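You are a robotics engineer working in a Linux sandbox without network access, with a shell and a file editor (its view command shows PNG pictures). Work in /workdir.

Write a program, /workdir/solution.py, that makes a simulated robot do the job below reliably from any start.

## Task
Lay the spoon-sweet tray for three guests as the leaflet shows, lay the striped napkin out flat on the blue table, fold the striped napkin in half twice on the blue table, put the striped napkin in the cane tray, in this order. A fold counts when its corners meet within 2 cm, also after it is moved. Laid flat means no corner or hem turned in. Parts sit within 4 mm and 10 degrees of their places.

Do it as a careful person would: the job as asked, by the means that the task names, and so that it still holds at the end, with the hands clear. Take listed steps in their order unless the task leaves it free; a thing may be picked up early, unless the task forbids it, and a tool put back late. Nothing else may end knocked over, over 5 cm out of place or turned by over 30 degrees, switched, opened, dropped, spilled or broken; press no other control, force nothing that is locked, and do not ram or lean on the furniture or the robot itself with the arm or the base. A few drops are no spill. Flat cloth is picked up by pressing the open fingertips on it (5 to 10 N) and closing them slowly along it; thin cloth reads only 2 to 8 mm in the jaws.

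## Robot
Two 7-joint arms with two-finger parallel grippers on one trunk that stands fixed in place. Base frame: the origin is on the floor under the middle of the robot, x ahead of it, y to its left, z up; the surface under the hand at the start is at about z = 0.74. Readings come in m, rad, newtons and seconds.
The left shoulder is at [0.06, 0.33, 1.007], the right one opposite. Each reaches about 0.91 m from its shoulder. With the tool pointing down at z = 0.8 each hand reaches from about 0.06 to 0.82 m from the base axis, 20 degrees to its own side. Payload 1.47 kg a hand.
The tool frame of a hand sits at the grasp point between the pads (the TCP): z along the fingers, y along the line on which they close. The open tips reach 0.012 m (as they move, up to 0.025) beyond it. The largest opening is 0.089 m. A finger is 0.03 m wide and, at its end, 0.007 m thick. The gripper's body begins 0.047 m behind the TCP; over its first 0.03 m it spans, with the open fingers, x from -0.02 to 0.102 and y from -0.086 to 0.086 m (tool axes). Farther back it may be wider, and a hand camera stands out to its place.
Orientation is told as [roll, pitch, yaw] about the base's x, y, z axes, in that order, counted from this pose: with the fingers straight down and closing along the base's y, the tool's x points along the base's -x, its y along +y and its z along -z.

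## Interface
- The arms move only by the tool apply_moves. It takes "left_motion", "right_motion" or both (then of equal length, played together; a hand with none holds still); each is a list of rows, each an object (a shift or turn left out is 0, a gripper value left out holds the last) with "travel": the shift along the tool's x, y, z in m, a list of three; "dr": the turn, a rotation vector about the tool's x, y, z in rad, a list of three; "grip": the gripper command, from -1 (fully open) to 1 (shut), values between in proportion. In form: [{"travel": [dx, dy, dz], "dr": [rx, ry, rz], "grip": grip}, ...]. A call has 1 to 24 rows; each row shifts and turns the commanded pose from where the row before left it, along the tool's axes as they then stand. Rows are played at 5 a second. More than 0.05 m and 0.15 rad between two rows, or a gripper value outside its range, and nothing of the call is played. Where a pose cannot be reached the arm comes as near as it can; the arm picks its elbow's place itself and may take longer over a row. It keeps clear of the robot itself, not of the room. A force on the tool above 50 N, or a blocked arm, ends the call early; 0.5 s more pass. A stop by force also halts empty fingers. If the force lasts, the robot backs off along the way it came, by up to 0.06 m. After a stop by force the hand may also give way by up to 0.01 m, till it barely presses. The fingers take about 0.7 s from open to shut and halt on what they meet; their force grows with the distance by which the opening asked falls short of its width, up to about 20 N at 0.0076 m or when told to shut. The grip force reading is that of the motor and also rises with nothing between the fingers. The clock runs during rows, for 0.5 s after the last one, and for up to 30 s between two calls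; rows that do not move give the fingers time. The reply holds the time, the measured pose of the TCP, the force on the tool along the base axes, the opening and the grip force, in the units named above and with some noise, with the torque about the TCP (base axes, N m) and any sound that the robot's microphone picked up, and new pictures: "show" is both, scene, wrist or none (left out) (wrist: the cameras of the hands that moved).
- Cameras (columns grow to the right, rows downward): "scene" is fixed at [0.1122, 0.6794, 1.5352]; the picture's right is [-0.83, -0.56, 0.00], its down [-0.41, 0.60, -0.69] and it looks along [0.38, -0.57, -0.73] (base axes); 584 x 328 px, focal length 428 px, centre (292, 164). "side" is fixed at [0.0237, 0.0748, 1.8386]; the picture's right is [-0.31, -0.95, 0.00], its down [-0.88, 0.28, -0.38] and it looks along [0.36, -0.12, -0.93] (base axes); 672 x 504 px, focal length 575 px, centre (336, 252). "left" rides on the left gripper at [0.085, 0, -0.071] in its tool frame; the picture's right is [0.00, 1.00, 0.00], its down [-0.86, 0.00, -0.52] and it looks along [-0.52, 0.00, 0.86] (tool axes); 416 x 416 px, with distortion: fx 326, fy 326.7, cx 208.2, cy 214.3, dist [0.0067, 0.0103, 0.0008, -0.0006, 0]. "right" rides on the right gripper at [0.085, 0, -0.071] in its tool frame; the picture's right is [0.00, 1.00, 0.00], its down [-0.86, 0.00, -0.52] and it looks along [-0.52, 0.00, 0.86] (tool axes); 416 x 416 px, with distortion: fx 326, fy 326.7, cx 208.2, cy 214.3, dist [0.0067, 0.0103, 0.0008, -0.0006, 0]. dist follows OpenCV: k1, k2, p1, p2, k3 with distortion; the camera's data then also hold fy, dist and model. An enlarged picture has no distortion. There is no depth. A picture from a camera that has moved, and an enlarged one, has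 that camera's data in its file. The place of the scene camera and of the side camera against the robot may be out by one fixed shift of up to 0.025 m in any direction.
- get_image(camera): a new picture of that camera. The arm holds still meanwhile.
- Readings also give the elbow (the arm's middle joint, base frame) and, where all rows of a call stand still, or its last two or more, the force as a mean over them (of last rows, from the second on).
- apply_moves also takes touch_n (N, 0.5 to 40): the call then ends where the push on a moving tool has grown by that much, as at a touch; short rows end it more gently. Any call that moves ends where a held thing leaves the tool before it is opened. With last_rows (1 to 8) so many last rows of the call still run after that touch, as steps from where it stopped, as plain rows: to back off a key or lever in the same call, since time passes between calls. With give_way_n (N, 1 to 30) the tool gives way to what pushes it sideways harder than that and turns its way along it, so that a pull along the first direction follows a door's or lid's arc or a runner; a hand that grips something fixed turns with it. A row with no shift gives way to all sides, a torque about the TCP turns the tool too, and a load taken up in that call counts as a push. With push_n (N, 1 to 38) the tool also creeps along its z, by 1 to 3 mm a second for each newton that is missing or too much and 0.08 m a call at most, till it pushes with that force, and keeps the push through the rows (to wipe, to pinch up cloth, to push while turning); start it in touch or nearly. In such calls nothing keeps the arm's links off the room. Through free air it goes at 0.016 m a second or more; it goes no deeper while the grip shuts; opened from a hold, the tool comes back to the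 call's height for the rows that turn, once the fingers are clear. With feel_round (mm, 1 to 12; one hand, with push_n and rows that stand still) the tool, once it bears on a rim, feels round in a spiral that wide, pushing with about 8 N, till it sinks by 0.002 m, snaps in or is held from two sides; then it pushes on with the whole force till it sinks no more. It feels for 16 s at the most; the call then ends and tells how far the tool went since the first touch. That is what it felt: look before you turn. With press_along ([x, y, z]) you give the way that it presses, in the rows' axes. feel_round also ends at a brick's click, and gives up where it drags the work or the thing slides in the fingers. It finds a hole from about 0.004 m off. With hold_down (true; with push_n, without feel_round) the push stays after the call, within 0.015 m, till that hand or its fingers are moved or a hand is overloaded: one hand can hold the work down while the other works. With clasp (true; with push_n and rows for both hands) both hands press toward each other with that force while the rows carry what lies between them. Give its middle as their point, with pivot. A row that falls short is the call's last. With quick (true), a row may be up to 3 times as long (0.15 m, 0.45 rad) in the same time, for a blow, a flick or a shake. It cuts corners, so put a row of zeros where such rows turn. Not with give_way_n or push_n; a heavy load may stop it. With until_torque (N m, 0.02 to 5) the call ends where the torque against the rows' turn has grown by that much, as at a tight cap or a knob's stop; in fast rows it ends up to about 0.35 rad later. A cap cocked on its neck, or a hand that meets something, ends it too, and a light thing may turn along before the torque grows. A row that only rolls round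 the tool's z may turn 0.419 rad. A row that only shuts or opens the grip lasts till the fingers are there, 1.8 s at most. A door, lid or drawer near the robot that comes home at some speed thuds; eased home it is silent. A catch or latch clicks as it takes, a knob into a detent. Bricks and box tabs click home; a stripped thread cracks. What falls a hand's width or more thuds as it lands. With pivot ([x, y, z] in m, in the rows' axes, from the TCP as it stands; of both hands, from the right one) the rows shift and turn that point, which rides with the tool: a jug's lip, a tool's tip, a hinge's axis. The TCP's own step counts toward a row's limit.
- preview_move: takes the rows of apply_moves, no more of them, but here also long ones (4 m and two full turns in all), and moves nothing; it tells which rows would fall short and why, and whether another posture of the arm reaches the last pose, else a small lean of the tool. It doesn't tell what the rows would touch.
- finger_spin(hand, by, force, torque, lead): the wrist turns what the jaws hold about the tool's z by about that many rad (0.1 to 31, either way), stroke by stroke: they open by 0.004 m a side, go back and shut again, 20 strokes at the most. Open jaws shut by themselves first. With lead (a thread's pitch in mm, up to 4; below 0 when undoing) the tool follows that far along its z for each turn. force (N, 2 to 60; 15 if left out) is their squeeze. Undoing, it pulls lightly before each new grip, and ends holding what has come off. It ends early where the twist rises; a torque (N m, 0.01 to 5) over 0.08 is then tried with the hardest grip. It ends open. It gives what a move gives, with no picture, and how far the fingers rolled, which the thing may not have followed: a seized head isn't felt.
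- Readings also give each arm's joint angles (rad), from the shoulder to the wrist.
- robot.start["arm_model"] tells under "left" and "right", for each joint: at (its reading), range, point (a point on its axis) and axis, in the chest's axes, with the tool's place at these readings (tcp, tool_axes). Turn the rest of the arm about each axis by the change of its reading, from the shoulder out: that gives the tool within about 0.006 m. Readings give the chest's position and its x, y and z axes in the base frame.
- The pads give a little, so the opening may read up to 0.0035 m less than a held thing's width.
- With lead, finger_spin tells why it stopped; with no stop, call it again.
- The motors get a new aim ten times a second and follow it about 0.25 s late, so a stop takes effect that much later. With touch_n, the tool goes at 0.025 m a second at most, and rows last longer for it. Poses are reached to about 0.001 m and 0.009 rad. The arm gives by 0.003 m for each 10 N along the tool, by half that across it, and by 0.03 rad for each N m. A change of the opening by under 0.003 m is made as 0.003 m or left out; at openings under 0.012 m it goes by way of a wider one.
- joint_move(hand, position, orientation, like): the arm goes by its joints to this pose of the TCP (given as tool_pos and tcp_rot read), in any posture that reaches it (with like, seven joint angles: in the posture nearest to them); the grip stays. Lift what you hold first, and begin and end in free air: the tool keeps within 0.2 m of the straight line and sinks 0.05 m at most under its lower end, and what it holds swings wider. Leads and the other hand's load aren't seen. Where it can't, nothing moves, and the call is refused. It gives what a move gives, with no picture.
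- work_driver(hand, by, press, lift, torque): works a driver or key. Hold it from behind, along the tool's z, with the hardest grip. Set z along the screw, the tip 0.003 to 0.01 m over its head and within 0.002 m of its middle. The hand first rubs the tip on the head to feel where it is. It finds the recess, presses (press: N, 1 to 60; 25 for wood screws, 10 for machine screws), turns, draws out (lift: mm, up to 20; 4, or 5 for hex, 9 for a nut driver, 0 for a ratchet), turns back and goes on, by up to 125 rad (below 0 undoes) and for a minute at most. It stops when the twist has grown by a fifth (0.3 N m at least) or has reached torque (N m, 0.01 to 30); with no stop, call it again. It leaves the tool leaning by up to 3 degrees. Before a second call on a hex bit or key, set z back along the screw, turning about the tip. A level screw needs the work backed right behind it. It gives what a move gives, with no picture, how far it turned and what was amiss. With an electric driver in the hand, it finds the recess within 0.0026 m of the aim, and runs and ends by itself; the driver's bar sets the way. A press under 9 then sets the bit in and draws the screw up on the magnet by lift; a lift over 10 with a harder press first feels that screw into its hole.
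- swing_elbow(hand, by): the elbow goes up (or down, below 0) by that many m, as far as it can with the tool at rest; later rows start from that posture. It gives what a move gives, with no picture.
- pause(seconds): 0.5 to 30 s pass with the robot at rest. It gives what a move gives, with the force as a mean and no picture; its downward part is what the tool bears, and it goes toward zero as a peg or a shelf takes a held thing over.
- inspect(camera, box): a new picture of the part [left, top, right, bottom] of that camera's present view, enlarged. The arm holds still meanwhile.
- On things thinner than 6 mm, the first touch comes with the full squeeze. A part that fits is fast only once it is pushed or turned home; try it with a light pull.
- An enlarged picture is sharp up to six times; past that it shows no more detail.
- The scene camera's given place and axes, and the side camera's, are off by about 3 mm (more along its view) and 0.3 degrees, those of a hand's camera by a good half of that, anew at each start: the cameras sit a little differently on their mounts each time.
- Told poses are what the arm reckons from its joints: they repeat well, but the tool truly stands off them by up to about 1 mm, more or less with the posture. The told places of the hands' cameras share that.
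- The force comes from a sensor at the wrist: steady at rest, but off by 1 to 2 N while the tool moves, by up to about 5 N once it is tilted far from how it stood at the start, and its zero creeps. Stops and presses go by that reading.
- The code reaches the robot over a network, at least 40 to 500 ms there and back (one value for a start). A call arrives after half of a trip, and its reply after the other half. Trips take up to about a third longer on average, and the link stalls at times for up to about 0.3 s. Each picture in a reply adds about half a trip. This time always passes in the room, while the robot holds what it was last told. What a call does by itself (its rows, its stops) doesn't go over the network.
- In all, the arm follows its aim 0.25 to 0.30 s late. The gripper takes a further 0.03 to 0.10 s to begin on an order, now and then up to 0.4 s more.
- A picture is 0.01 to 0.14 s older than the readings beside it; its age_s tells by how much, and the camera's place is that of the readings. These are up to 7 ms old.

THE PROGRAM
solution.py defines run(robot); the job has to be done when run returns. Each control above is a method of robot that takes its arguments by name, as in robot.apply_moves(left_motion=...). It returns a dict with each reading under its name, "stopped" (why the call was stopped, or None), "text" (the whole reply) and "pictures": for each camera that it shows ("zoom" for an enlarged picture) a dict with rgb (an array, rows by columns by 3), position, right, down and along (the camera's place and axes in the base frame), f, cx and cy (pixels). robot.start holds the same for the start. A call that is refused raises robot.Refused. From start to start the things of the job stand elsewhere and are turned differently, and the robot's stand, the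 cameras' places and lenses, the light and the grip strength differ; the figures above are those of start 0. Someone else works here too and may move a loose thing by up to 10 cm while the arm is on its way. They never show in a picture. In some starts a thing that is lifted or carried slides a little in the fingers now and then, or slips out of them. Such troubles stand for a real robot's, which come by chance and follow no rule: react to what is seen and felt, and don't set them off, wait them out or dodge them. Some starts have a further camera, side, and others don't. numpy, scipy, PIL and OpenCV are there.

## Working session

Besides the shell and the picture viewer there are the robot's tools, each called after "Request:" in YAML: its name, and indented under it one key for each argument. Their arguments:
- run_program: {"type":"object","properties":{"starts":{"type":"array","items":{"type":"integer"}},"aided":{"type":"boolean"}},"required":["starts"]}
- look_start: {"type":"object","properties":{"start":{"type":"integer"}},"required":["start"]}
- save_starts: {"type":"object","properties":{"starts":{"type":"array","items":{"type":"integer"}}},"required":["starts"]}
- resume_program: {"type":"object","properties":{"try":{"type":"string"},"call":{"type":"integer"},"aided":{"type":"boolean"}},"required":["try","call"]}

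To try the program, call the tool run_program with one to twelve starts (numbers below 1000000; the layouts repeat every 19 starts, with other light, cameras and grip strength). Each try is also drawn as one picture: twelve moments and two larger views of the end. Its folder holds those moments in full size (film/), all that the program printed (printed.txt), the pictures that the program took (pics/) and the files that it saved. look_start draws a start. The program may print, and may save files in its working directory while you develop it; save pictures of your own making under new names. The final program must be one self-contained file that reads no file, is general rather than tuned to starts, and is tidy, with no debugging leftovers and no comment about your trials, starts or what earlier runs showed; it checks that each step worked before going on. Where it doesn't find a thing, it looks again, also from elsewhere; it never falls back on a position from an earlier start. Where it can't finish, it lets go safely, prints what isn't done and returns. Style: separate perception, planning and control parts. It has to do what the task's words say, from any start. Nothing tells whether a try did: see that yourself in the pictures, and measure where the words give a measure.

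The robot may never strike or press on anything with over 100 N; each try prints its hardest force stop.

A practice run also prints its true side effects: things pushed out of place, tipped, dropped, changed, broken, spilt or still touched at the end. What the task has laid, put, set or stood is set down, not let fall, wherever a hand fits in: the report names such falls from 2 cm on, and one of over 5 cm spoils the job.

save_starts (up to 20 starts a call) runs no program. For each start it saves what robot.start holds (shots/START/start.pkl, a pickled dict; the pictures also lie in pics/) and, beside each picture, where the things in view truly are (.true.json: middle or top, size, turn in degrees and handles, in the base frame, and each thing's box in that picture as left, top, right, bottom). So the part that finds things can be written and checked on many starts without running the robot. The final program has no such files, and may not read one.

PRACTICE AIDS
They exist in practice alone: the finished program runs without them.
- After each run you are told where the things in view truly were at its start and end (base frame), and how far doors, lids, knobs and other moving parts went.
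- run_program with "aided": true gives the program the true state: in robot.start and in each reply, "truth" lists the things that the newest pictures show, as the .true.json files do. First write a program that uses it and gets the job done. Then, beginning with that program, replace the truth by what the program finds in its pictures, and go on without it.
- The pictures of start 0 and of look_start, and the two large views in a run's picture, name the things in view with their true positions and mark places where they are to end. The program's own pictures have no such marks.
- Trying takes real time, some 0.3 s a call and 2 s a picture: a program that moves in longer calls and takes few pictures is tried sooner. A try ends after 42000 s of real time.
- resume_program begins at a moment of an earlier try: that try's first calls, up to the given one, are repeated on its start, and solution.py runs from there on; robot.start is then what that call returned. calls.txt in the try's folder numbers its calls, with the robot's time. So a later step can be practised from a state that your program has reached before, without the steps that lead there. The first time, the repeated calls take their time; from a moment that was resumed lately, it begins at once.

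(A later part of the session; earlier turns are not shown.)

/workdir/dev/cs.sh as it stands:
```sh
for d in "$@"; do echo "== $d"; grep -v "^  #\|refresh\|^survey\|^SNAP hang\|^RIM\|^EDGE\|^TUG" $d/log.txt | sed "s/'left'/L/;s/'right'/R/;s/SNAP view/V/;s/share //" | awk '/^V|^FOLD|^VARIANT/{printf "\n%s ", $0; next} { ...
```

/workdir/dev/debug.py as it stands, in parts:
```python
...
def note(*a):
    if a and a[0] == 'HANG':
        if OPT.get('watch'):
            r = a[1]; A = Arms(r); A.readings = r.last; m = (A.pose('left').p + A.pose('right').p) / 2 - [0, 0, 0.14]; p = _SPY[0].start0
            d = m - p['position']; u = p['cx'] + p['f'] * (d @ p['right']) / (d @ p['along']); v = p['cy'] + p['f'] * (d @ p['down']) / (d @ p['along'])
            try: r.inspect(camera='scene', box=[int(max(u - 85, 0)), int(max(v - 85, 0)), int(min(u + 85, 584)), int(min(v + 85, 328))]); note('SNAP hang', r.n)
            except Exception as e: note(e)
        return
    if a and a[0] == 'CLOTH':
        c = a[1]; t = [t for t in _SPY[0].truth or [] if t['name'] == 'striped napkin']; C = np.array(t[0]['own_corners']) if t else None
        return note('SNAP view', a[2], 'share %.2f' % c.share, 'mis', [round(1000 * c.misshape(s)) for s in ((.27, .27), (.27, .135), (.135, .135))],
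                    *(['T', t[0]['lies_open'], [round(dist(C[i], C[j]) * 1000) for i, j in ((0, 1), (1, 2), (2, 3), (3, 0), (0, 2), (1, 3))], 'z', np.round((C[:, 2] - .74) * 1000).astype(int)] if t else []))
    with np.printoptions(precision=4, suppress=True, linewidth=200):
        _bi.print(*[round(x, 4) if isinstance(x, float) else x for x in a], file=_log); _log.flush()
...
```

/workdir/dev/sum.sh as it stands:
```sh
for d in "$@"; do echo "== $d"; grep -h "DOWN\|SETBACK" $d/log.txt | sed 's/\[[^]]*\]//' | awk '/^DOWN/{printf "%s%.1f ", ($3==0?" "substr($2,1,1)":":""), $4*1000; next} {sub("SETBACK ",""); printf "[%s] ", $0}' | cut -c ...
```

```bash
cd /workdir; cat dev/p2b_napkin.py dev/p3b_napkin.py
```

```text
NAPKIN_SIDE = 0.27
NAPKIN = Kind("napkin", (NAPKIN_SIDE / 2, NAPKIN_SIDE / 2), 0.0, 0.002, period=np.pi / 2)
STRIPE_FROM_HEM = {True: 0.0445, False: 0.032}
REDNESS = np.array([1.0, -1.0, 0.0])


def is_cloth(colour):
    return colour @ WARMTH > 0.3


def patch(xs, ys):
    return np.array(list(itertools.product(np.atleast_1d(xs), np.atleast_1d(ys))))


@dataclass
class Tip:
    """A place where the napkin's outline juts out: the way it points, the angle that the outline turns by,
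    and how much it looks like one of the napkin's own corners."""
    xy: np.ndarray
    outward: np.ndarray
    turn: float
    likeness: float


class Cloth:
    """The napkin as views from above show it: the patch of warm colour on the table that has the most red in it."""

    def __init__(self, views, grid, scene):
        self.grid = grid
        in_picture = colour_field(views, grid, 0.001, lambda colour: 1) > 0
        views = [view.without(scene.solids()) for view in views]
        warm = colour_field(views, grid, 0.001, is_cloth) * (scene.table.gap(grid.xy) < -0.002)
        self.red = colour_field(views, grid, 0.001, lambda colour: np.clip((colour @ REDNESS - 0.5) / 0.4, 0, 1))
        labels, count = ndimage.label(ndimage.binary_opening(warm > 0.5, iterations=2))
        reds = ndimage.sum_labels(self.red, labels, np.arange(1, count + 2))
        self.mask = ndimage.binary_fill_holes(labels == reds.argmax() + 1)
        self.share = self.mask.sum() * (grid.cell / NAPKIN_SIDE) ** 2
        self.found = self.share > 0.08
        self.whole = self.found and in_picture[ndimage.binary_dilation(self.mask, iterations=3)].all()
        if self.found:
            self.centre = grid.xy[self.mask].mean(0)
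            self.outline = grid.xy[self.mask & ~ndimage.binary_erosion(self.mask)]

    def covers(self, points):
        return self.grid.read(self.mask, points)

    def box(self):
        return box_round(self.outline)

    def corners(self):
        """The outline's four outermost points, counterclockwise."""
        ways = heading(self.box().yaw + (np.arange(4) + 0.5) * np.pi / 2)
        return self.outline[(self.outline @ ways).argmax(0)]

    def tips(self):
        """The places that stay outermost over a wide range of directions, counterclockwise."""
        ways = heading(np.arange(120) * np.pi / 60)
        outermost, tips = self.outline[(self.outline @ ways).argmax(0)], []
        close = np.linalg.norm(outermost[:, None] - outermost, axis=-1) < 0.008
        while close.sum(1).max() >= 8:
            group = close[close.sum(1).argmax()].copy()
            outward = unit(ways[:, group].sum(1))
            xy = self.outline[(self.outline @ outward).argmax()]
            tips.append(Tip(xy, outward, group.sum() * np.pi / 60, self.corner_likeness(xy)))
            close[group] = close[:, group] = False
        return sorted(tips, key=lambda tip: bearing(tip.outward))

    def corner_likeness(self, xy):
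        """How well two hems at a right angle, with the first stripe at its proper distance, fit at a point."""
        spots = xy + patch((-0.002, 0, 0.002), (-0.002, 0, 0.002))
        angles, short, best = np.arange(0, 2 * np.pi, 0.06), np.linspace(0.003, 0.024, 6), 0.0
        cloth, red = self.mask.astype(np.float32), self.red
        for red_hem, mirror in itertools.product((True, False), (1, -1)):
            stripe = STRIPE_FROM_HEM[red_hem]
            long = np.linspace(0.003, stripe + 0.005, 10)
            tests = [(1 - cloth, patch(short - 0.004, (-0.003, -0.007))), (1 - cloth, patch((-0.003, -0.007), long - 0.004)),
                     (cloth, patch(short, 0.002)), (cloth, patch(0.002, long)),
                     (cloth - red, patch(short[:4], np.linspace(0.008, stripe - 0.01, 4))),
                     (red, patch(short[:4], (stripe - 0.003, stripe + 0.003))),
                     (0.3 + 0.7 * red if red_hem else 1 - red, patch(short, 0.0015))]
            axes = np.stack([heading(angles).T, mirror * heading(angles + np.pi / 2).T], 1)
            shares = [self.grid.read(layer, spots[:, None, None] + points @ axes).mean(-1) for layer, points in tests]
            best = max(best, np.prod(shares, 0).max())
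        return best

    def misshape(self, sides):
        """How far the napkin is from a rectangle with these sides, in its sides, diagonals and hems."""
        corners = self.corners()
        edges = np.roll(corners, -1, 0) - corners
        lengths = np.linalg.norm(edges, axis=1)
        off = min(np.abs(lengths - np.tile(order, 2)).max() for order in (sides, sides[::-1]))
        skew = abs(dist(corners[0], corners[2]) - dist(corners[1], corners[3])) / 2
        normals = edges @ turn2(np.pi / 2) / lengths[:, None]
        bulge = np.abs(((self.outline[:, None] - corners) * normals).sum(-1).max(1)).max()
        return max(off, skew, 1.5 * bulge)

    def agrees_with(self, view, scene):
        """Whether a closer view still shows the napkin's edge where it was."""
        colour, seen = view.without(scene.solids()).sample(lifted(self.grid.xy, 0.001))
        inside = ndimage.distance_transform_edt(self.mask) - ndimage.distance_transform_edt(~self.mask)
        band = seen & (np.abs(np.abs(inside * self.grid.cell) - 0.012) < 0.005) & (scene.table.gap(self.grid.xy) < -0.005)
        return band.sum() < 300 or (is_cloth(colour) == self.mask)[band].mean() > (0.85 if self.share > 0.9 else 0.72)


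def stripes_in(view, scene):
    """The smallest rectangle round the napkin's stripes near the cane tray, or None if none lie in that tray."""
    grid = Grid.around(scene.basket.xy, 0.16, 0.001)
    view = view.without([solid for solid in scene.solids() if solid is not scene.basket])
    red = grid.xy[ndimage.binary_opening(colour_field([view], grid, 0.01, lambda colour: colour @ REDNESS > 1.0) > 0.5, iterations=2)]
    if (scene.basket.gap(red) < -0.01).sum() > 200:
        return box_round(red)


def lies_stowed(stripes, basket):
    return (stripes is not None and basket.gap(stripes.corners()).max() < 0.0
            and 0.045 < min(stripes.kind.half) and abs(max(stripes.kind.half) - NAPKIN_SIDE / 4) < 0.011)


FINGERTIP = patch(np.linspace(-0.014, 0.014, 15), np.linspace(0.0005, 0.0065, 4))
CORNER_OPENING, FOLD_OPENING, STOW_OPENING = 0.038, 0.044, 0.06
TIP_LENGTH = 0.025


def plan_site(table, solids):
    """Where the napkin can lie flat with room round it and in reach of both hands."""
    ground, grid = Grid((0.05, -0.75), (0.95, 0.55), 0.002), Grid((0.3, -0.5), (0.7, 0.3), 0.004)
    free = 0.01 - table.gap(ground.xy)
    for solid in solids:
        free = np.minimum(free, solid.gap(ground.xy) - 0.2 * np.clip(solid.lift + solid.kind.height - 0.04, 0, 0.12))
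    steps, best = np.linspace(-0.5, 0.5, 14) * NAPKIN_SIDE, None
    for yaw in np.arange(-0.4, 0.7, 0.05):
        site = Thing(NAPKIN, np.zeros(2), yaw)
        room = ground.read(free, grid.xy[:, :, None] + site.outward(patch(steps, steps))).min(-1)
        reach = np.ones(grid.shape)
        for hand, end in itertools.product(HANDS, (-1, 1)):
            out = np.linalg.norm(grid.xy + site.outward((end * 0.13, SIDE[hand] * 0.12)) - SHOULDER[hand][:2], axis=-1)
            reach = np.minimum(reach, np.minimum(0.70 - out, out - 0.24))
        merit = np.minimum(room, 0.03) + 0.05 * room + 0.2 * np.minimum(reach, 0.1) + np.minimum(reach, 0.02) - 0.02 * abs(yaw)
        cell = np.unravel_index(merit.argmax(), grid.shape)
        if best is None or merit[cell] > best[0]:
            best = merit[cell], Thing(NAPKIN, grid.xy[cell], yaw)
    return best[1]


def overview_pose(hand, spot, distance, turn=0.0):
    """A pose that looks straight down on a spot, or at a slant where that is out of reach."""
    yaw = bearing(spot - SHOULDER[hand][:2]) + np.pi + turn
    poses = [viewing_pose(lifted(spot, 0), distance, yaw, slant, 0.1) for slant in (0.1, 0.0, 0.2, -0.1, 0.3, -0.2, -0.35)]
    return max(poses, key=lambda pose: min(reach_margin(hand, pose), 0.02))


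def plan_shift(basket, site, table, solids):
    """The shortest way to slide the cane tray well clear of the napkin's site."""
    shifts = [length * heading(angle) for length in np.arange(0, 0.3, 0.01) for angle in np.arange(-2.4, -0.4, 0.15)]

    def room(shift):
        edge = np.vstack([Thing(BASKET, basket.xy + part * shift, basket.yaw).corners() for part in (0.5, 1.0)])
        return min(site.gap(edge[len(edge) // 2:]).min() - 0.08, 2 * (0.03 - table.gap(edge).max()),
                   0.66 - dist(basket.xy + shift, SHOULDER["right"][:2]),
                   *(solid.gap(edge).min() - 0.01 for solid in solids), 0.0)

    return max(shifts, key=room)


def rim_grasp(basket, shift, solids):
    """The pose with the jaws astride a wall of the cane tray that is best in reach before and after a shift."""
    def merit(pose):
        ends = [pose, pose.moved(shift)]
        return (min(*(reach_margin("right", end) for end in ends), 0.04) - 0.03 * abs(unit(pose.xy - basket.xy) @ turn2(np.pi / 2) @ unit(shift))
                + min(clearance(ends, hand_points(0.03), solids).min(), 0.02))

    return max((Pose(lifted(basket.xy + 0.092 * heading(wall), 0.037), wall + turn)
                for wall in basket.yaw + np.arange(4) * np.pi / 2 for turn in (-np.pi / 2, np.pi / 2)), key=merit)


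def fingertips_at(hand, xy, height, yaw, lean=(0.0, 0.0)):
    """The pose with the shut fingertips at a point, leaning along the arm as far as its reach asks for."""
    out, best = unit(xy - SHOULDER[hand][:2]), None
    for extra in sorted(np.linspace(-0.7, 0.7, 15), key=abs) if height > 0.03 else (0.0,):
        pose = Pose([0, 0, 0], yaw, lean + extra * out)
        pose = pose.at(lifted(xy, height) - TIP_LENGTH * pose.R[:, 2])
        margin = reach_margin(hand, pose)
        if best is None or margin > best[0]:
            best = margin, pose
        if margin > 0.02:
            break
    return best[1]


@dataclass
class Line:
    """The level line between the hands' fingertips. Its yaw is the way ahead, with the left hand on the left;
    `tilt` leans the fingers that way. A line without span is one hand's place."""
    middle: np.ndarray
    yaw: float
    span: float
    height: float = 0.0
    tilt: float = 0.0

    @staticmethod
    def between(left, right):
        return Line((left + right) / 2, bearing(left - right) - np.pi / 2, dist(left, right))

    def end(self, hand):
        return self.middle + SIDE[hand] * self.span / 2 * heading(self.yaw + np.pi / 2)

    def pose(self, hand, turn):
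        return fingertips_at(hand, self.end(hand), self.height, self.yaw + turn, self.tilt * heading(self.yaw))


def hoist(first, last):
    """Lines that lead from the table up to where the cloth hangs, rising before they go across."""
    return [Line(first.middle + (last.middle - first.middle) * t ** 1.5, first.yaw + (last.yaw - first.yaw) * t ** 1.5,
                 first.span, first.height + (last.height - first.height) * np.sin(t * np.pi / 2))
            for t in np.linspace(0, 1, 7)[1:]]


def drape(last, way, length, run):
    """Lines along which cloth of a length, hanging from the hands, is drawn onto the table in the way ahead (1)
    or back (-1). It is moving that way before its lower edge touches, and is then drawn on by `run`."""
    steps = [(length + run + 0.035, length + 0.014, 0.0), (length + run - 0.015, length - 0.008, 0.1),
             (0.035, 0.035, 1.0), (0.0, last.height + 0.012, 1.0), (0.0, last.height, 1.0)]
    return [Line(last.middle - way * back * heading(last.yaw), last.yaw, last.span, height, part * last.tilt)
            for back, height, part in steps]


@dataclass
class Pinch:
    """Where open jaws press on the cloth, and how the hand moves while they shut."""
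    xy: np.ndarray
    closing: np.ndarray
    opening: float
    shift: np.ndarray


def pinch_near(cloth, xy, closing, opening, cover=0.55):
    """The spot nearest to a point at which both open fingertips lie on the cloth."""
    spots = xy + patch(*[np.arange(-0.05, 0.05, 0.001)] * 2)
    axes = np.array([turn2(np.pi / 2) @ closing, closing])
    covered = np.min([cloth.covers(spots[:, None] + side * (FINGERTIP + (0, opening / 2)) @ axes).mean(1) for side in (-1, 1)], 0)
    return spots[(np.linalg.norm(spots - xy, axis=1) + np.maximum(cover - covered, 0)).argmin()]


@dataclass
class Carry:
    """Cloth is pinched, taken up along some lines and laid down along others; `turns` are the tools' yaws on a line."""
    pinches: dict
    turns: dict
    up: list
    down: list
    margin: float

    def start_pose(self, hand):
        return Pose(lifted(self.pinches[hand].xy, TIP_LENGTH), bearing(self.pinches[hand].closing) + np.pi / 2)

    def poses(self, lines):
        return {hand: [line.pose(hand, turn) for line in lines] for hand, turn in self.turns.items()}


def plan_carry(pinches, first, up, down, solids):
    """Turns each tool the way round that leaves the most room to its joints, to the things about and to the other arm."""
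    options, best = {hand: [] for hand in pinches}, None
    for (hand, pinch), sign in itertools.product(pinches.items(), (1, -1)):
        turn = bearing(sign * pinch.closing) + np.pi / 2 - first.yaw
        poses = [Pose(lifted(pinch.xy, TIP_LENGTH), first.yaw + turn)] + [line.pose(hand, turn) for line in up + down]
        twists = np.array([arm_posture(hand, pose)[2] for pose in poses])
        swept = poses[:1] + [a.mix(b, t) for a, b in zip(poses, poses[1:]) for t in np.arange(1, 0, -0.03 / max(dist(a.p, b.p), 0.03))]
        margin = min(*(reach_margin(hand, pose) for pose in poses), 2 - np.abs(np.diff(twists)).max(initial=0),
                     clearance(swept, hand_points(pinch.opening), solids).min() + 0.005)
        options[hand].append((replace(pinch, closing=sign * pinch.closing), turn, poses, margin, np.abs(twists - np.pi).max()))
    for choice in itertools.product(*options.values()):
        chosen, turns, tracks, margins, twists = zip(*choice)
        apart = [arms_apart(dict(zip(pinches, poses))) for poses in zip(*tracks) if len(poses) == 2]
        margin = min([*margins, *apart])
        merit = min(margin, 0.015) - 0.001 * sum(twists)
        if best is None or merit > best[0]:
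            best = merit, Carry(dict(zip(pinches, chosen)), dict(zip(pinches, turns)), up, down, margin)
    return best[1]


def plan_tug(cloth, tip, site, solids):
    """One hand draws a tip of the napkin across its site, low over the table."""
    across = turn2(np.pi / 2) @ tip.outward
    pinch, carries = Pinch(pinch_near(cloth, tip.xy, across, CORNER_OPENING, 0.3), across, CORNER_OPENING, np.zeros(2)), []
    first = Line(pinch.xy, bearing(tip.outward), 0.0)
    for swing, radius in itertools.product((1.1, 1.4, 0.7, 1.8, 0.0, -0.7, -1.4), (0.14, 0.1)):
        end = site.xy + radius * heading(first.yaw + swing)
        down = [Line(end, first.yaw + 0.6 * swing, 0.0, height) for height in (0.025, 0.006)]
        carries.append(plan_carry({"right": pinch}, first, [replace(first, height=0.025)], down, solids))
        if carries[-1].margin > 0.008:
            break
    return max(carries, key=lambda carry: carry.margin)


def plan_spreading(cloth, left, right, site, solids):
    """Both hands take two tips, let the napkin hang from them, and draw it onto its site."""
    chord = Line.between(left.xy, right.xy)
    way = -np.sign((cloth.centre - chord.middle) @ heading(chord.yaw))
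    inward, hanging = -way * heading(chord.yaw), NAPKIN_SIDE - CORNER_OPENING - 0.005
    pinches = {hand: Pinch(pinch_near(cloth, tip.xy, inward, CORNER_OPENING), inward, CORNER_OPENING, inward * CORNER_OPENING / 2)
               for hand, tip in zip(HANDS, (left, right))}
    first, carries = Line.between(*(pinches[hand].xy + pinches[hand].shift for hand in HANDS)), []
    for run, aside in ((0.04, 0.0), (0.02, 0.0), (0.0, 0.0), (0.0, 0.025)):
        last = Line(site.outward((way * (hanging - NAPKIN_SIDE / 2), aside)), first.yaw + wrap(site.yaw - first.yaw), first.span, 0.004)
        down = drape(last, way, hanging, run)
        widest = [replace(line, span=NAPKIN_SIDE + 0.006) for line in down]
        carries.append(plan_carry(pinches, first, hoist(first, down[0]), widest, solids))
        if carries[-1].margin > 0.008:
            break
    return max(carries, key=lambda carry: carry.margin)


def edge_merit(cloth, a, b):
    """How likely two tips are the ends of one of the napkin's hems."""
    length, ahead = dist(a.xy, b.xy), turn2(np.pi / 2) @ unit(b.xy - a.xy)
    across = (cloth.outline - a.xy) @ ahead
    beyond = min(across.max(), -across.min())
    if length < 0.12:
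        return -np.inf
    return (sum(tip.likeness + 0.5 * min(tip.turn, 1.4) for tip in (a, b)) - 25 * beyond
            - 6 * max(NAPKIN_SIDE - 0.005 - length, 0) - 30 * max(length - NAPKIN_SIDE - 0.012, 0))


def fold_pinches(line):
    return {hand: Pinch(line.end(hand), heading(line.yaw), FOLD_OPENING, np.zeros(2)) for hand in HANDS}


def plan_fold(cloth, site, table, solids, tilt):
    """Both hands pinch up the ends of a middle line, let the halves hang together, and draw them onto the table:
    on the left of the site, where both hands reach, and turned so that they can take the next middle line."""
    corners, options, best = cloth.corners(), [], None
    middles = (corners + np.roll(corners, -1, 0)) / 2
    for k in range(4):
        first, length = Line.between(middles[k], middles[k - 2]), dist(middles[k - 1], middles[k - 3]) / 2
        if first.span < 2.4 * length and abs(wrap(first.yaw - site.yaw)) < 2.2:
            first.span -= 0.016 if first.span > 0.75 * NAPKIN_SIDE else 0.008
            if plan_carry(fold_pinches(first), first, [], [], solids).margin > -0.005:
                options += [(first, length, *choice) for choice in itertools.product(
                    np.linspace(-1.75, 1.75, 15), (-1, 1), (0.06, 0.1, 0.02), (1.0, 0.7))]
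    for first, length, swing, way, aside, part in sorted(options, key=lambda o: abs(o[2]) + 8 * (1 - o[5]) + 10 * abs(o[4] - 0.06)):
        half = Thing(Kind("napkin", (length / 2, first.span / 2 + 0.008), 0.0, 0.0), site.outward((0, aside)), first.yaw + swing)
        margin = min(-table.gap(half.corners()).max() - 0.005, *(solid.gap(half.corners()).min() - 0.01 for solid in solids))
        if first.span > 0.75 * NAPKIN_SIDE and margin > 0:
            lines = [Line(half.xy, half.yaw + turn, length - 0.008) for turn in (-np.pi / 2, np.pi / 2)]
            margin = max(plan_carry(fold_pinches(line), line, [], [], solids).margin for line in lines) - 0.005
        if best and margin < min(best.margin, 0.01):
            continue
        hanging, raised = length - FOLD_OPENING / 2, replace(first, height=0.1)
        last = Line(half.outward((way * (hanging - length / 2), 0)), half.yaw, first.span - 0.003, 0.008, -way * tilt * part)
        down = drape(last, way, hanging, 0.02)
        carry = plan_carry(fold_pinches(first), first, [raised] + hoist(raised, down[0])[1::2], down, solids)
        carry.margin = min(carry.margin, margin)
        if best is None or carry.margin > best.margin:
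            best = carry
        if best.margin > 0.008:
            break
    return best


def plan_stowing(cloth, spine, basket, solids):
    """One hand ploughs up the middle of the last fold's spine, which lies in a known way from the napkin's middle,
    and draws the napkin into the cane tray."""
    box = cloth.box()
    yaw = spine + wrap(box.yaw - spine, np.pi / 2)
    ahead, hanging, carries = heading(yaw), NAPKIN_SIDE / 2 + 0.003 - STOW_OPENING, []
    hem = (cloth.outline - box.xy) @ np.array([ahead, heading(yaw + np.pi / 2)]).T
    edge = box.xy + hem[np.abs(hem[:, 1]) < 0.015, 0].max() * ahead
    pinch = Pinch(edge + (0.003 - STOW_OPENING / 2) * ahead, -ahead, STOW_OPENING, -ahead * STOW_OPENING / 2)
    first = Line(pinch.xy + pinch.shift, yaw, 0.0)
    for turn in sorted(wrap(basket.yaw - yaw, np.pi / 2) + np.arange(-2, 3) * np.pi / 2, key=abs):
        last = Line(basket.xy + (hanging - NAPKIN_SIDE / 4 + 0.008) * heading(yaw + turn), yaw + turn, 0.0, 0.01)
        down = drape(last, 1, hanging + 0.005, 0.02)
        up = [replace(first, height=0.05), replace(first, height=0.14), replace(down[0], height=0.14)]
        carries.append(plan_carry({"right": pinch}, first, up, down, solids))
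    return max(carries, key=lambda carry: min(carry.margin, 0.01))


def plan_fetching(stripes, basket, site, solids):
    """One hand lifts the napkin out of the cane tray by any part, and draws it onto its site."""
    xy = basket.outward(np.clip(basket.inward(stripes.xy), -0.04, 0.04))
    first = Line(xy, bearing(site.xy - xy), 0.0)
    down = drape(Line(site.xy + 0.08 * heading(first.yaw), first.yaw, 0.0, 0.006), 1, 0.18, 0.0)
    pinch = Pinch(xy, heading(basket.yaw), FOLD_OPENING, np.zeros(2))
    return plan_carry({"right": pinch}, first, [replace(first, height=0.25)], down, [solid for solid in solids if solid is not basket])
```

```bash
cd /workdir; for s in 163 165 167 168 169 170 171; do echo "=== $s"; grep -E "^(VARIANT|TROUBLE|TRAY DONE|SETBACK|SNAP|FOLD|STOW|ALL|PINCH)" runs/031_start$s/log.txt | sed "s/'left'/L/;s/'right'/R/;s/SNAP view/V/;s/share //;s/PINCH/P/" | awk '/^V|^FOLD|^TR/{printf "\n%s ", $0; next} {printf "| %s ", $0}' | cut -c1-330; echo; done
```

```text
=== 163

VARIANT {'tilt': 0.5, 'tug': False, 'apart': 0.0, 'rounds': 14} | SETBACK it slipped in the fingers | SETBACK the jaws missed it | SETBACK the fingers met something | SETBACK the fingers met something | SETBACK the fingers met something | SETBACK the fingers met something | SETBACK the fingers met something | SETBACK the fingers
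TROUBLE a dish is not in its pocket: the fingers met something 
TRAY DONE 302 
V 317 0.37 mis [134, 114, 71] T 0.35 [50, 173, 161, 136, 212, 140] z [1 1 1 1] | P {R: 0.0028, L: 0.0071} 0.013 
V 335 0.70 mis [76, 66, 115] T 0.66 [199, 200, 170, 247, 266, 309] z [ 1  7  7 16] | P {R: 0.002, L: 0.002} 0.0157 
V 354 0.96 mis [30, 124, 130] T 0.91 [254, 258, 228, 257, 354, 351] z [13  1  1 16] | P {R: 0.0032, L: 0.002} 0.0148 
V 374 1.02 mis [17, 132, 134] T 0.97 [267, 257, 253, 265, 376, 360] z [ 5  9  1 11] | P {R: 0.002, L: 0.0071} 0.0186 
V 392 0.98 mis [29, 119, 141] T 0.93 [263, 254, 256, 241, 365, 353] z [ 1  1  1 12] | P {R: 0.0041, L: 0.002} 0.0148 
V 412 1.03 mis [15, 137, 140] T 0.98 [273, 272, 258, 261, 386, 365] z [1 6 1 5] | P {R: 0.002, L: 0.002} 0.019 
V 430 1.00 mis [22, 129, 139] T 0.95 [259, 259, 259, 269, 389, 349] z [1 1 1 6] | P {R: 0.002, L: 0.002} 0.0148 
V 447 1.04 mis [8, 137, 139] T 0.99 [272, 272, 269, 273, 390, 378] z [1 3 1 5] 
FOLD Line(0.410 -0.291 y0.51 s0.255 h0.100 t0.0) Line(0.421 -0.208 y0.76 s0.252 h0.008 t-0.5) 0.0115 | P {R: 0.002, L: 0.002} 0.0115 
V 461 0.53 mis [136, 10, 145] T 0.52 [270, 8, 273, 7, 277, 266] z [4 8 5 3] 
FOLD Line(0.377 -0.244 y-0.82 s0.127 h0.100 t0.0) Line(0.435 -0.243 y-0.07 s0.124 h0.008 t-0.3) 0.0098 | P {R: 0.002, L: 0.0024} 0.0098 
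V 475 0.30 mis [137, 133, 38] T 0.28 [15, 12, 33, 49, 20, 45] z [1 4 1 1] | P {R: 0.0, L: 0.0} 0.0023 | SETBACK the jaws missed it 
V 489 0.31 mis [137, 134, 44] T 0.3 [27, 12, 29, 63, 38, 40] z [1 1 1 1] | P {R: 0.0, L: 0.0015} 0.0006 | SETBACK the jaws missed it 
V 508 0.31 mis [138, 137, 48] T 0.3 [22, 14, 33, 66, 34, 47] z [1 1 1 1] | P {R: 0.0036, L: 0.0} -0.0013 | SETBACK the jaws missed it 
V 523 0.30 mis [147, 143, 56] T 0.29 [25, 16, 29, 67, 40, 45] z [1 1 1 1] | P {R: 0.0041, L: 0.0} -0.0 | SETBACK the jaws missed it 
V 540 0.31 mis [150, 142, 57] T 0.3 [32, 16, 27, 72, 47, 43] z [1 1 1 1] | P {R: 0.0028, L: 0.0} 0.0004 | SETBACK the jaws missed it 
TROUBLE the napkin is not laid flat and folded 

=== 165

VARIANT {'tilt': 0.5, 'tug': True, 'apart': 0.0, 'rounds': 14} | SETBACK it slipped in the fingers | SETBACK it does not go in | SETBACK it slipped in the fingers | SETBACK it is not to be seen | SETBACK it is not to be seen | SETBACK it is not to be seen 
TROUBLE a glass is not in its pocket: it is not to be seen 
TRAY DONE 533 
V 546 0.33 mis [135, 122, 52] T 0.31 [47, 179, 104, 186, 211, 176] z [2 1 1 1] | P {R: 0.0024} 0.0165 
V 558 0.33 mis [158, 106, 43] T 0.31 [50, 210, 95, 196, 220, 208] z [1 1 1 1] | P {R: 0.0015, L: 0.0029} 0.0123 
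V 579 0.78 mis [114, 122, 151] T 0.74 [258, 246, 102, 250, 349, 213] z [10  1  1  1] | P {R: 0.0024, L: 0.0024} 0.0024 
V 601 0.86 mis [62, 113, 132] T 0.82 [258, 245, 182, 262, 328, 340] z [9 4 1 1] | P {R: 0.0092, L: 0.002} 0.0204 
V 620 1.03 mis [12, 136, 139] T 0.98 [267, 265, 271, 275, 385, 377] z [4 9 1 1] 
FOLD Line(0.409 -0.299 y0.51 s0.254 h0.100 t0.0) Line(0.393 -0.185 y0.76 s0.251 h0.008 t-0.5) 0.0042 | P {R: 0.002, L: 0.002} 0.0042 
V 637 0.51 mis [141, 37, 146] T 0.5 [7, 269, 4, 270, 274, 265] z [6 1 1 2] | P {R: 0.002} 0.0013 
V 648 0.38 mis [135, 122, 64] T 0.36 [8, 182, 14, 173, 187, 168] z [6 1 1 1] | P {R: 0.0029, L: 0.0} 0.0107 | SETBACK the jaws missed it 
V 669 0.36 mis [151, 127, 57] T 0.35 [20, 186, 14, 169, 183, 172] z [1 1 1 1] | P {R: 0.002, L: 0.0009} 0.0074 
V 691 0.36 mis [232, 97, 181] T 0.34 [182, 158, 165, 153, 305, 37] z [ 1 15  1  1] | P {R: 0.002} 0.0195 
V 703 0.35 mis [241, 106, 151] T 0.34 [181, 185, 173, 161, 297, 33] z [ 2 15  2  3] | P {R: 0.0029, L: 0.002} 0.0227 
V 725 0.39 mis [163, 163, 173] T 0.38 [224, 239, 236, 224, 305, 11] z [13 20  4  9] | P {R: 0.0077, L: 0.0024} 0.0193 
V 745 0.45 mis [167, 167, 192] T 0.43 [242, 244, 244, 265, 327, 24] z [ 1 15  1 12] | P {R: 0.0033, L: 0.002} 0.0024 
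V 766 0.98 mis [23, 121, 131] T 0.93 [239, 252, 253, 245, 372, 326] z [11 10  1  1] | P {R: 0.0024, L: 0.0033} 0.0192 
V 788 1.02 mis [22, 127, 138] T 0.97 [243, 254, 261, 254, 377, 338] z [12 12  1  0] | P {R: 0.0024, L: 0.0024} 0.0024 
TROUBLE the napkin is not laid flat and folded 

=== 167

VARIANT {'tilt': 0.5, 'tug': True, 'apart': 0.0, 'rounds': 14} | SETBACK it slipped in the fingers | SETBACK it is not to be seen | SETBACK it is not to be seen | SETBACK it is not to be seen | SETBACK it is not to be seen | SETBACK it is not to be seen 
TROUBLE a jar is not in its pocket: it is not to be seen 
TRAY DONE 354 
V 378 0.33 mis [137, 127, 54] T 0.31 [59, 165, 105, 181, 213, 160] z [1 1 1 1] | P {R: 0.0028} 0.0236 
V 392 0.36 mis [216, 81, 121] T 0.34 [90, 180, 122, 230, 257, 140] z [10  1  1  1] | P {R: 0.0088, L: 0.0036} 0.0156 
V 414 0.50 mis [150, 59, 118] T 0.47 [51, 234, 178, 258, 268, 237] z [41  0  1  3] | P {R: 0.0024, L: 0.002} 0.0032 
V 437 0.91 mis [58, 117, 128] T 0.87 [248, 263, 212, 264, 372, 325] z [ 3 10  1  2] | P {R: 0.0024, L: 0.002} 0.0196 
V 456 0.92 mis [56, 120, 133] T 0.88 [254, 265, 215, 259, 377, 324] z [ 3 10  1  1] | P {R: 0.002, L: 0.002} 0.0037 
V 476 1.02 mis [15, 134, 136] T 0.97 [260, 260, 273, 268, 385, 364] z [3 4 1 2] | P {R: 0.0024, L: 0.002} 0.0202 
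V 496 1.04 mis [10, 132, 138] T 0.99 [266, 267, 269, 274, 389, 371] z [ 3 10  1  1] 
FOLD Line(0.535 -0.297 y0.63 s0.257 h0.100 t0.0) Line(0.519 -0.204 y1.13 s0.254 h0.008 t-0.5) 0.0106 | P {R: 0.002, L: 0.002} 0.0106 
V 510 0.52 mis [140, 12, 143] T 0.5 [14, 268, 11, 276, 279, 265] z [ 2 10  1  1] 
FOLD Line(0.492 -0.251 y-0.44 s0.123 h0.100 t0.0) Line(0.477 -0.267 y-0.19 s0.120 h0.008 t0.3) 0.0003 | P {R: 0.0032, L: 0.002} 0.0003 
V 526 0.27 mis [144, 138, 16] T 0.25 [27, 29, 19, 9, 11, 33] z [1 1 1 4] | P {R: 0.0032} 0.0216 
V 538 0.26 mis [155, 141, 20] T 0.24 [27, 24, 21, 14, 7, 34] z [1 1 1 5] | P {R: 0.0084} 0.0195 
V 549 0.25 mis [155, 149, 20] T 0.24 [26, 21, 23, 14, 10, 33] z [1 1 1 6] | P {R: 0.0032} 0.0219 
V 563 0.29 mis [162, 145, 41] T 0.26 [29, 69, 13, 55, 46, 73] z [1 1 1 1] | P {R: 0.0024} 0.0195 
V 574 0.26 mis [149, 145, 37] T 0.25 [29, 65, 14, 59, 47, 73] z [1 1 1 3] | P {R: 0.0044} 0.0222 
V 588 0.26 mis [164, 150, 49] T 0.24 [35, 44, 21, 34, 14, 59] z [2 1 2 4] | P {R: 0.0016} 0.0227 
TROUBLE the napkin is not laid flat and folded 

=== 168

VARIANT {'tilt': 0.5, 'tug': False, 'apart': 0.004, 'rounds': 14} | SETBACK it slipped in the fingers | SETBACK it is not to be seen | SETBACK it is not to be seen | SETBACK it is not to be seen | SETBACK it is not to be seen | SETBACK it is not to be seen | SETBACK it is not to be seen 
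TROUBLE a glass is not in its pocket: it is not to be seen 
TRAY DONE 457 
V 481 0.34 mis [132, 126, 52] T 0.31 [53, 172, 141, 139, 217, 130] z [1 1 1 1] | P {R: 0.002, L: 0.0024} 0.025 
V 500 0.54 mis [132, 132, 204] T 0.51 [249, 226, 205, 234, 334, 26] z [ 7  1 23  3] | P {R: 0.002, L: 0.0036} 0.0308 
V 518 0.87 mis [74, 124, 139] T 0.84 [262, 258, 265, 194, 368, 322] z [ 3  1 15  1] | P {R: 0.002, L: 0.002} 0.0207 
V 535 1.00 mis [21, 129, 135] T 0.95 [263, 250, 269, 262, 378, 360] z [1 1 8 1] | P {R: 0.002, L: 0.002} 0.0189 
V 553 1.04 mis [19, 138, 140] T 0.99 [262, 253, 272, 275, 383, 368] z [1 1 9 1] | P {R: 0.002, L: 0.002} 0.022 
V 570 1.03 mis [20, 137, 140] T 0.98 [259, 254, 271, 276, 381, 367] z [1 1 8 1] | P {R: 0.002, L: 0.002} 0.0217 
V 587 1.03 mis [21, 137, 140] T 0.99 [257, 255, 272, 275, 380, 368] z [1 1 8 1] | P {R: 0.002, L: 0.002} 0.0214 
V 604 1.04 mis [22, 137, 141] T 0.99 [260, 254, 273, 277, 384, 369] z [1 1 8 1] | P {R: 0.002, L: 0.0036} 0.0216 
V 624 1.04 mis [21, 137, 143] T 0.99 [264, 251, 272, 278, 385, 367] z [1 1 8 1] | P {R: 0.002, L: 0.002} 0.0215 
V 641 1.04 mis [19, 137, 142] T 0.99 [263, 253, 272, 278, 384, 368] z [1 1 8 1] | P {R: 0.002, L: 0.002} 0.0215 
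V 658 1.04 mis [20, 137, 141] T 0.99 [264, 253, 272, 277, 384, 369] z [1 1 8 1] | P {R: 0.002, L: 0.002} 0.0216 
V 675 1.04 mis [20, 138, 141] T 0.98 [258, 253, 273, 277, 381, 368] z [1 1 8 1] | P {R: 0.002, L: 0.002} 0.0223 
V 692 1.03 mis [20, 137, 141] T 0.98 [259, 255, 272, 275, 380, 369] z [1 1 8 1] | P {R: 0.002, L: 0.002} 0.022 
V 709 1.03 mis [22, 137, 142] T 0.99 [256, 253, 272, 276, 379, 368] z [1 1 8 1] | P {R: 0.002, L: 0.0028} 0.0306 
TROUBLE the napkin is not laid flat and folded 

=== 169

VARIANT {'tilt': 0.5, 'tug': True, 'apart': 0.004, 'rounds': 14} 
TRAY DONE 232 
V 249 0.33 mis [139, 120, 46] T 0.31 [60, 172, 111, 182, 225, 154] z [1 1 1 1] | P {R: 0.0024} 0.0209 
V 261 0.35 mis [143, 117, 49] T 0.31 [71, 176, 112, 186, 233, 162] z [7 1 1 1] | P {R: 0.0021, L: 0.008} 0.01 
V 278 0.54 mis [111, 52, 132] T 0.51 [139, 246, 114, 220, 250, 278] z [1 1 4 1] | P {R: 0.0024, L: 0.0084} -0.0004 
V 297 0.84 mis [67, 95, 138] T 0.79 [209, 264, 171, 260, 327, 318] z [ 2  1  1 20] | P {R: 0.0021, L: 0.0035} 0.0183 
V 318 0.94 mis [47, 133, 143] T 0.89 [264, 264, 220, 258, 378, 332] z [ 1 13  8 10] | P {R: 0.0021, L: 0.0021} 0.02 
V 337 0.97 mis [27, 131, 132] T 0.92 [263, 267, 232, 215, 346, 342] z [ 1  4  8 10] | P {R: 0.0021, L: 0.0032} 0.0215 
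V 357 1.01 mis [26, 122, 139] T 0.95 [260, 272, 243, 261, 386, 345] z [1 4 3 9] | P {R: 0.0024, L: 0.0024} 0.0188 
V 377 0.97 mis [25, 119, 136] T 0.91 [226, 267, 243, 257, 356, 347] z [1 6 4 9] | P {R: 0.0021, L: 0.0021} 0.0193 
V 394 0.99 mis [31, 115, 138] T 0.93 [222, 274, 241, 254, 350, 351] z [1 5 4 9] | P {R: 0.0021, L: 0.0021} 0.0189 
V 411 0.99 mis [35, 118, 141] T 0.93 [217, 277, 246, 254, 353, 350] z [1 5 3 9] | P {R: 0.0024, L: 0.0021} 0.0185 
V 431 1.00 mis [34, 119, 142] T 0.94 [232, 277, 245, 257, 365, 350] z [1 5 3 9] | P {R: 0.0021, L: 0.0021} 0.0184 
V 448 1.00 mis [32, 119, 140] T 0.94 [225, 277, 245, 254, 356, 352] z [1 6 3 9] | P {R: 0.0021, L: 0.0024} 0.0185 
V 468 1.00 mis [34, 118, 142] T 0.96 [228, 277, 245, 255, 360, 351] z [1 6 3 9] | P {R: 0.0021, L: 0.0021} 0.0186 
V 485 0.99 mis [31, 117, 141] T 0.94 [220, 277, 244, 254, 355, 350] z [1 6 3 9] | P {R: 0.0021, L: 0.0021} 0.0187 
TROUBLE the napkin is not laid flat and folded 

=== 170

VARIANT {'tilt': 0.5, 'tug': False, 'apart': 0.004, 'rounds': 14} | SETBACK it slipped in the fingers | SETBACK the jaws missed it | SETBACK the jaws missed it | SETBACK the jaws missed it | SETBACK the jaws missed it | SETBACK the jaws missed it 
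TROUBLE a fork is not in the rack: the jaws missed it 
TRAY DONE 372 
V 397 0.33 mis [137, 116, 52] T 0.3 [51, 162, 124, 140, 207, 122] z [3 1 1 1] | P {R: 0.002, L: 0.004} 0.023 
V 418 0.43 mis [240, 105, 201] T 0.41 [136, 264, 218, 217, 348, 83] z [2 1 1 2] | P {R: 0.0027, L: 0.002} 0.0202 
V 439 0.45 mis [254, 173, 247] T 0.44 [187, 253, 197, 201, 383, 64] z [1 1 5 1] | P {R: 0.0032, L: 0.002} 0.0222 
V 459 0.45 mis [249, 151, 243] T 0.44 [160, 251, 199, 202, 382, 52] z [1 1 3 1] | P {R: 0.0027, L: 0.004} 0.0222 
V 479 0.42 mis [248, 146, 243] T 0.42 [159, 253, 205, 191, 383, 49] z [1 2 3 1] | P {R: 0.0025, L: 0.0025} 0.0222 
V 499 0.41 mis [249, 138, 245] T 0.4 [168, 240, 207, 186, 383, 38] z [ 1 10  3  1] | P {R: 0.0032, L: 0.0035} 0.0222 
V 519 0.40 mis [253, 120, 247] T 0.39 [171, 232, 210, 179, 385, 37] z [ 1 14  4  1] | P {R: 0.0025, L: 0.0025} 0.0222 
V 538 0.34 mis [248, 113, 248] T 0.34 [160, 229, 205, 180, 384, 51] z [ 1 11  5  1] | P {R: 0.0027, L: 0.0027} 0.0222 
V 558 0.34 mis [251, 116, 240] T 0.33 [162, 228, 204, 198, 387, 45] z [1 8 1 1] | P {R: 0.002, L: 0.002} 0.0232 
V 577 0.70 mis [104, 90, 121] T 0.67 [153, 239, 228, 231, 353, 233] z [7 1 1 3] | P {R: 0.002, L: 0.0025} -0.0008 
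V 598 0.96 mis [34, 126, 138] T 0.91 [259, 261, 226, 238, 383, 307] z [1 1 1 1] | P {R: 0.0025, L: 0.0088} 0.0232 
V 620 0.97 mis [22, 130, 133] T 0.92 [252, 261, 248, 264, 382, 341] z [1 1 1 1] | P {R: 0.002, L: 0.0025} 0.0222 
V 640 1.01 mis [23, 133, 133] T 0.96 [254, 264, 262, 269, 388, 352] z [1 1 1 1] | P {R: 0.002, L: 0.002} 0.022 
V 662 1.03 mis [23, 136, 136] T 0.98 [258, 260, 270, 272, 389, 359] z [1 1 1 1] | P {R: 0.0025, L: 0.002} 0.0201 
TROUBLE the napkin is not laid flat and folded 

=== 171

VARIANT {'tilt': 0.5, 'tug': False, 'apart': 0.004, 'rounds': 14} 
TRAY DONE 322 
V 348 0.35 mis [135, 119, 41] T 0.32 [55, 151, 103, 174, 200, 150] z [1 1 1 2] | P {R: 0.002, L: 0.0039} 0.0228 
V 369 0.41 mis [217, 86, 178] T 0.4 [134, 271, 181, 230, 335, 114] z [6 1 1 2] | P {R: 0.0, L: 0.0} 0.0101 | SETBACK the jaws missed it 
V 385 0.42 mis [215, 90, 170] T 0.41 [134, 270, 183, 232, 335, 113] z [2 1 1 2] | P {R: 0.0, L: 0.002} 0.0106 | SETBACK the jaws missed it 
V 401 0.42 mis [216, 88, 168] T 0.41 [133, 271, 182, 230, 333, 114] z [1 1 1 2] | P {R: 0.0, L: 0.002} 0.0105 | SETBACK the jaws missed it 
V 418 0.42 mis [213, 79, 169] T 0.41 [134, 271, 180, 227, 333, 113] z [1 1 1 2] | P {R: 0.0, L: 0.002} 0.0107 | SETBACK the jaws missed it 
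V 434 0.42 mis [215, 80, 171] T 0.41 [136, 271, 180, 225, 335, 109] z [3 1 1 2] | P {R: 0.0, L: 0.002} 0.0092 | SETBACK the jaws missed it 
V 450 0.42 mis [213, 78, 168] T 0.41 [136, 274, 185, 223, 335, 107] z [3 1 1 1] | P {R: 0.0, L: 0.002} 0.0118 | SETBACK the jaws missed it 
V 466 0.42 mis [216, 81, 167] T 0.41 [138, 273, 188, 221, 333, 104] z [1 1 1 1] | P {R: 0.0, L: 0.002} 0.0127 | SETBACK the jaws missed it 
V 482 0.42 mis [215, 80, 163] T 0.41 [139, 274, 189, 216, 330, 101] z [1 1 1 1] | P {R: 0.0, L: 0.002} 0.0149 | SETBACK the jaws missed it 
V 499 0.43 mis [216, 81, 165] T 0.41 [140, 272, 188, 217, 330, 100] z [1 1 1 1] | P {R: 0.0, L: 0.002} 0.0141 | SETBACK the jaws missed it 
V 515 0.42 mis [215, 80, 163] T 0.41 [141, 273, 190, 215, 330, 98] z [1 1 1 1] | P {R: 0.0, L: 0.002} 0.0141 | SETBACK the jaws missed it 
V 531 0.43 mis [243, 108, 183] T 0.41 [142, 273, 192, 218, 330, 99] z [1 1 1 1] | P {R: 0.0, L: 0.002} 0.0144 | SETBACK the jaws missed it 
V 547 0.43 mis [244, 109, 182] T 0.41 [142, 271, 190, 216, 328, 98] z [1 1 1 1] | P {R: 0.0, L: 0.002} 0.0133 | SETBACK the jaws missed it 
V 563 0.43 mis [244, 109, 181] T 0.42 [142, 273, 193, 214, 327, 96] z [1 1 1 1] | P {R: 0.002, L: 0.002} 0.0139 
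TROUBLE the napkin is not laid flat and folded 
```

```bash
cd /workdir; bash dev/sum.sh runs/031_start16[1-9] runs/031_start17*
```

```text
== runs/031_start161
[it is not where it was] [the jaws missed it]  j:8.1  g:7.8  g:16.0 16.1 8.1  g:15.8 15.7 8.0  d:8.3  d:8.0  d:15.6 15.9 7.9  f:15.9  f:42.1 42.0 15.9  f:15.8 

== runs/031_start162
 j:13.2 15.3 8.3  g:8.2  g:15.5 7.8  g:16.0 16.2 16.1 16.0 15.9 16.1 8.1  d:8.5  d:8.2  d:8.6  f:42.1 42.0 42.0 42.0 42.0 42.1 16.1  f:41.7 41.9 41.6 42.0 41.7 41.8 15.9  f:42.1 16.2 

== runs/031_start163
[it slipped in the fingers]  j:8.2  g:7.9 [the jaws missed it]  g:7.6  g:15.2 16.1 7.9  d:9.6  d:14.2 14.2 14.3 14.2 14.2 14.3 22.1 22.1 14.1 [the fingers met something] [the fingers met something] [the fingers met something] [the fingers met something] [the fingers met something] [the fingers met something] [the jaws missed it] [the jaws missed it] [the jaws missed it] [the jaws missed it] [the jaws missed it] 

== runs/031_start164
 j:8.6  g:8.0  g:15.5 16.2 8.2  g:8.3  d:7.8  d:8.3  d:15.4 15.3 14.4 9.8  f:16.3  f:42.1 42.2 16.2  f:16.5 [the jaws missed it] [the jaws missed it] [the jaws missed it] [the jaws missed it] [the jaws missed it] [the jaws missed it] 

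== runs/031_start165
 j:8.0  g:8.2 [it slipped in the fingers]  g:16.2 15.9 15.8 15.4 15.9 15.4 15.6 15.5 16.1 14.9 15.8 16.3 14.7 15.4 15.7 14.6 16.0 16.3 15.8 16.2 14.4 15.3 15.8 [it does not go in] [it slipped in the fingers] [it is not to be seen] [it is not to be seen] [it is not to be seen] [the jaws missed it] 

== runs/031_start166
 j:12.8 14.6 8.2 [it slipped in the fingers]  g:15.5 7.6  g:8.0  g:7.9  d:7.8  d:7.9  d:8.1  f:16.0  f:15.6  f:15.9 

== runs/031_start167
[it slipped in the fingers] [it is not to be seen] [it is not to be seen] [it is not to be seen] [it is not to be seen] [it is not to be seen] 

== runs/031_start168
 j:7.8 [it slipped in the fingers]  g:8.3  g:16.0 15.9 8.0 [it is not to be seen] [it is not to be seen] [it is not to be seen] [it is not to be seen] [it is not to be seen] [it is not to be seen] 

== runs/031_start169
 j:10.2  g:8.3  g:7.8  g:7.8  d:9.3  d:7.8  d:7.5  f:15.2  f:15.4  f:15.5 

== runs/031_start170
 j:8.6  g:15.2 15.4 14.9 15.4 7.8  g:15.4 15.9 15.4 15.4 7.8  g:8.1  d:7.9  d:8.0  d:7.8  f:41.6 41.6 41.5 41.6 41.4 41.6 41.2 41.3 15.3 [it slipped in the fingers] [the jaws missed it] [the jaws missed it] [the jaws missed it] [the jaws missed it] [the jaws missed it] 

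== runs/031_start171
 j:7.9  g:8.0  g:8.1  g:8.1  d:8.1  d:10.2  d:8.0  f:42.1 42.0 42.0 41.9 41.9 42.1 41.8 42.0 41.8 42.0 41.8 42.1 41.9 41.9 41.9 15.6  f:15.9  f:15.9 [the jaws missed it] [the jaws missed it] [the jaws missed it] [the jaws missed it] [the jaws missed it] [the jaws missed it] [the jaws missed it] [the jaws missed it] [the jaws missed it] [the jaws missed it] [the jaws missed it] [the jaws missed it] 
```

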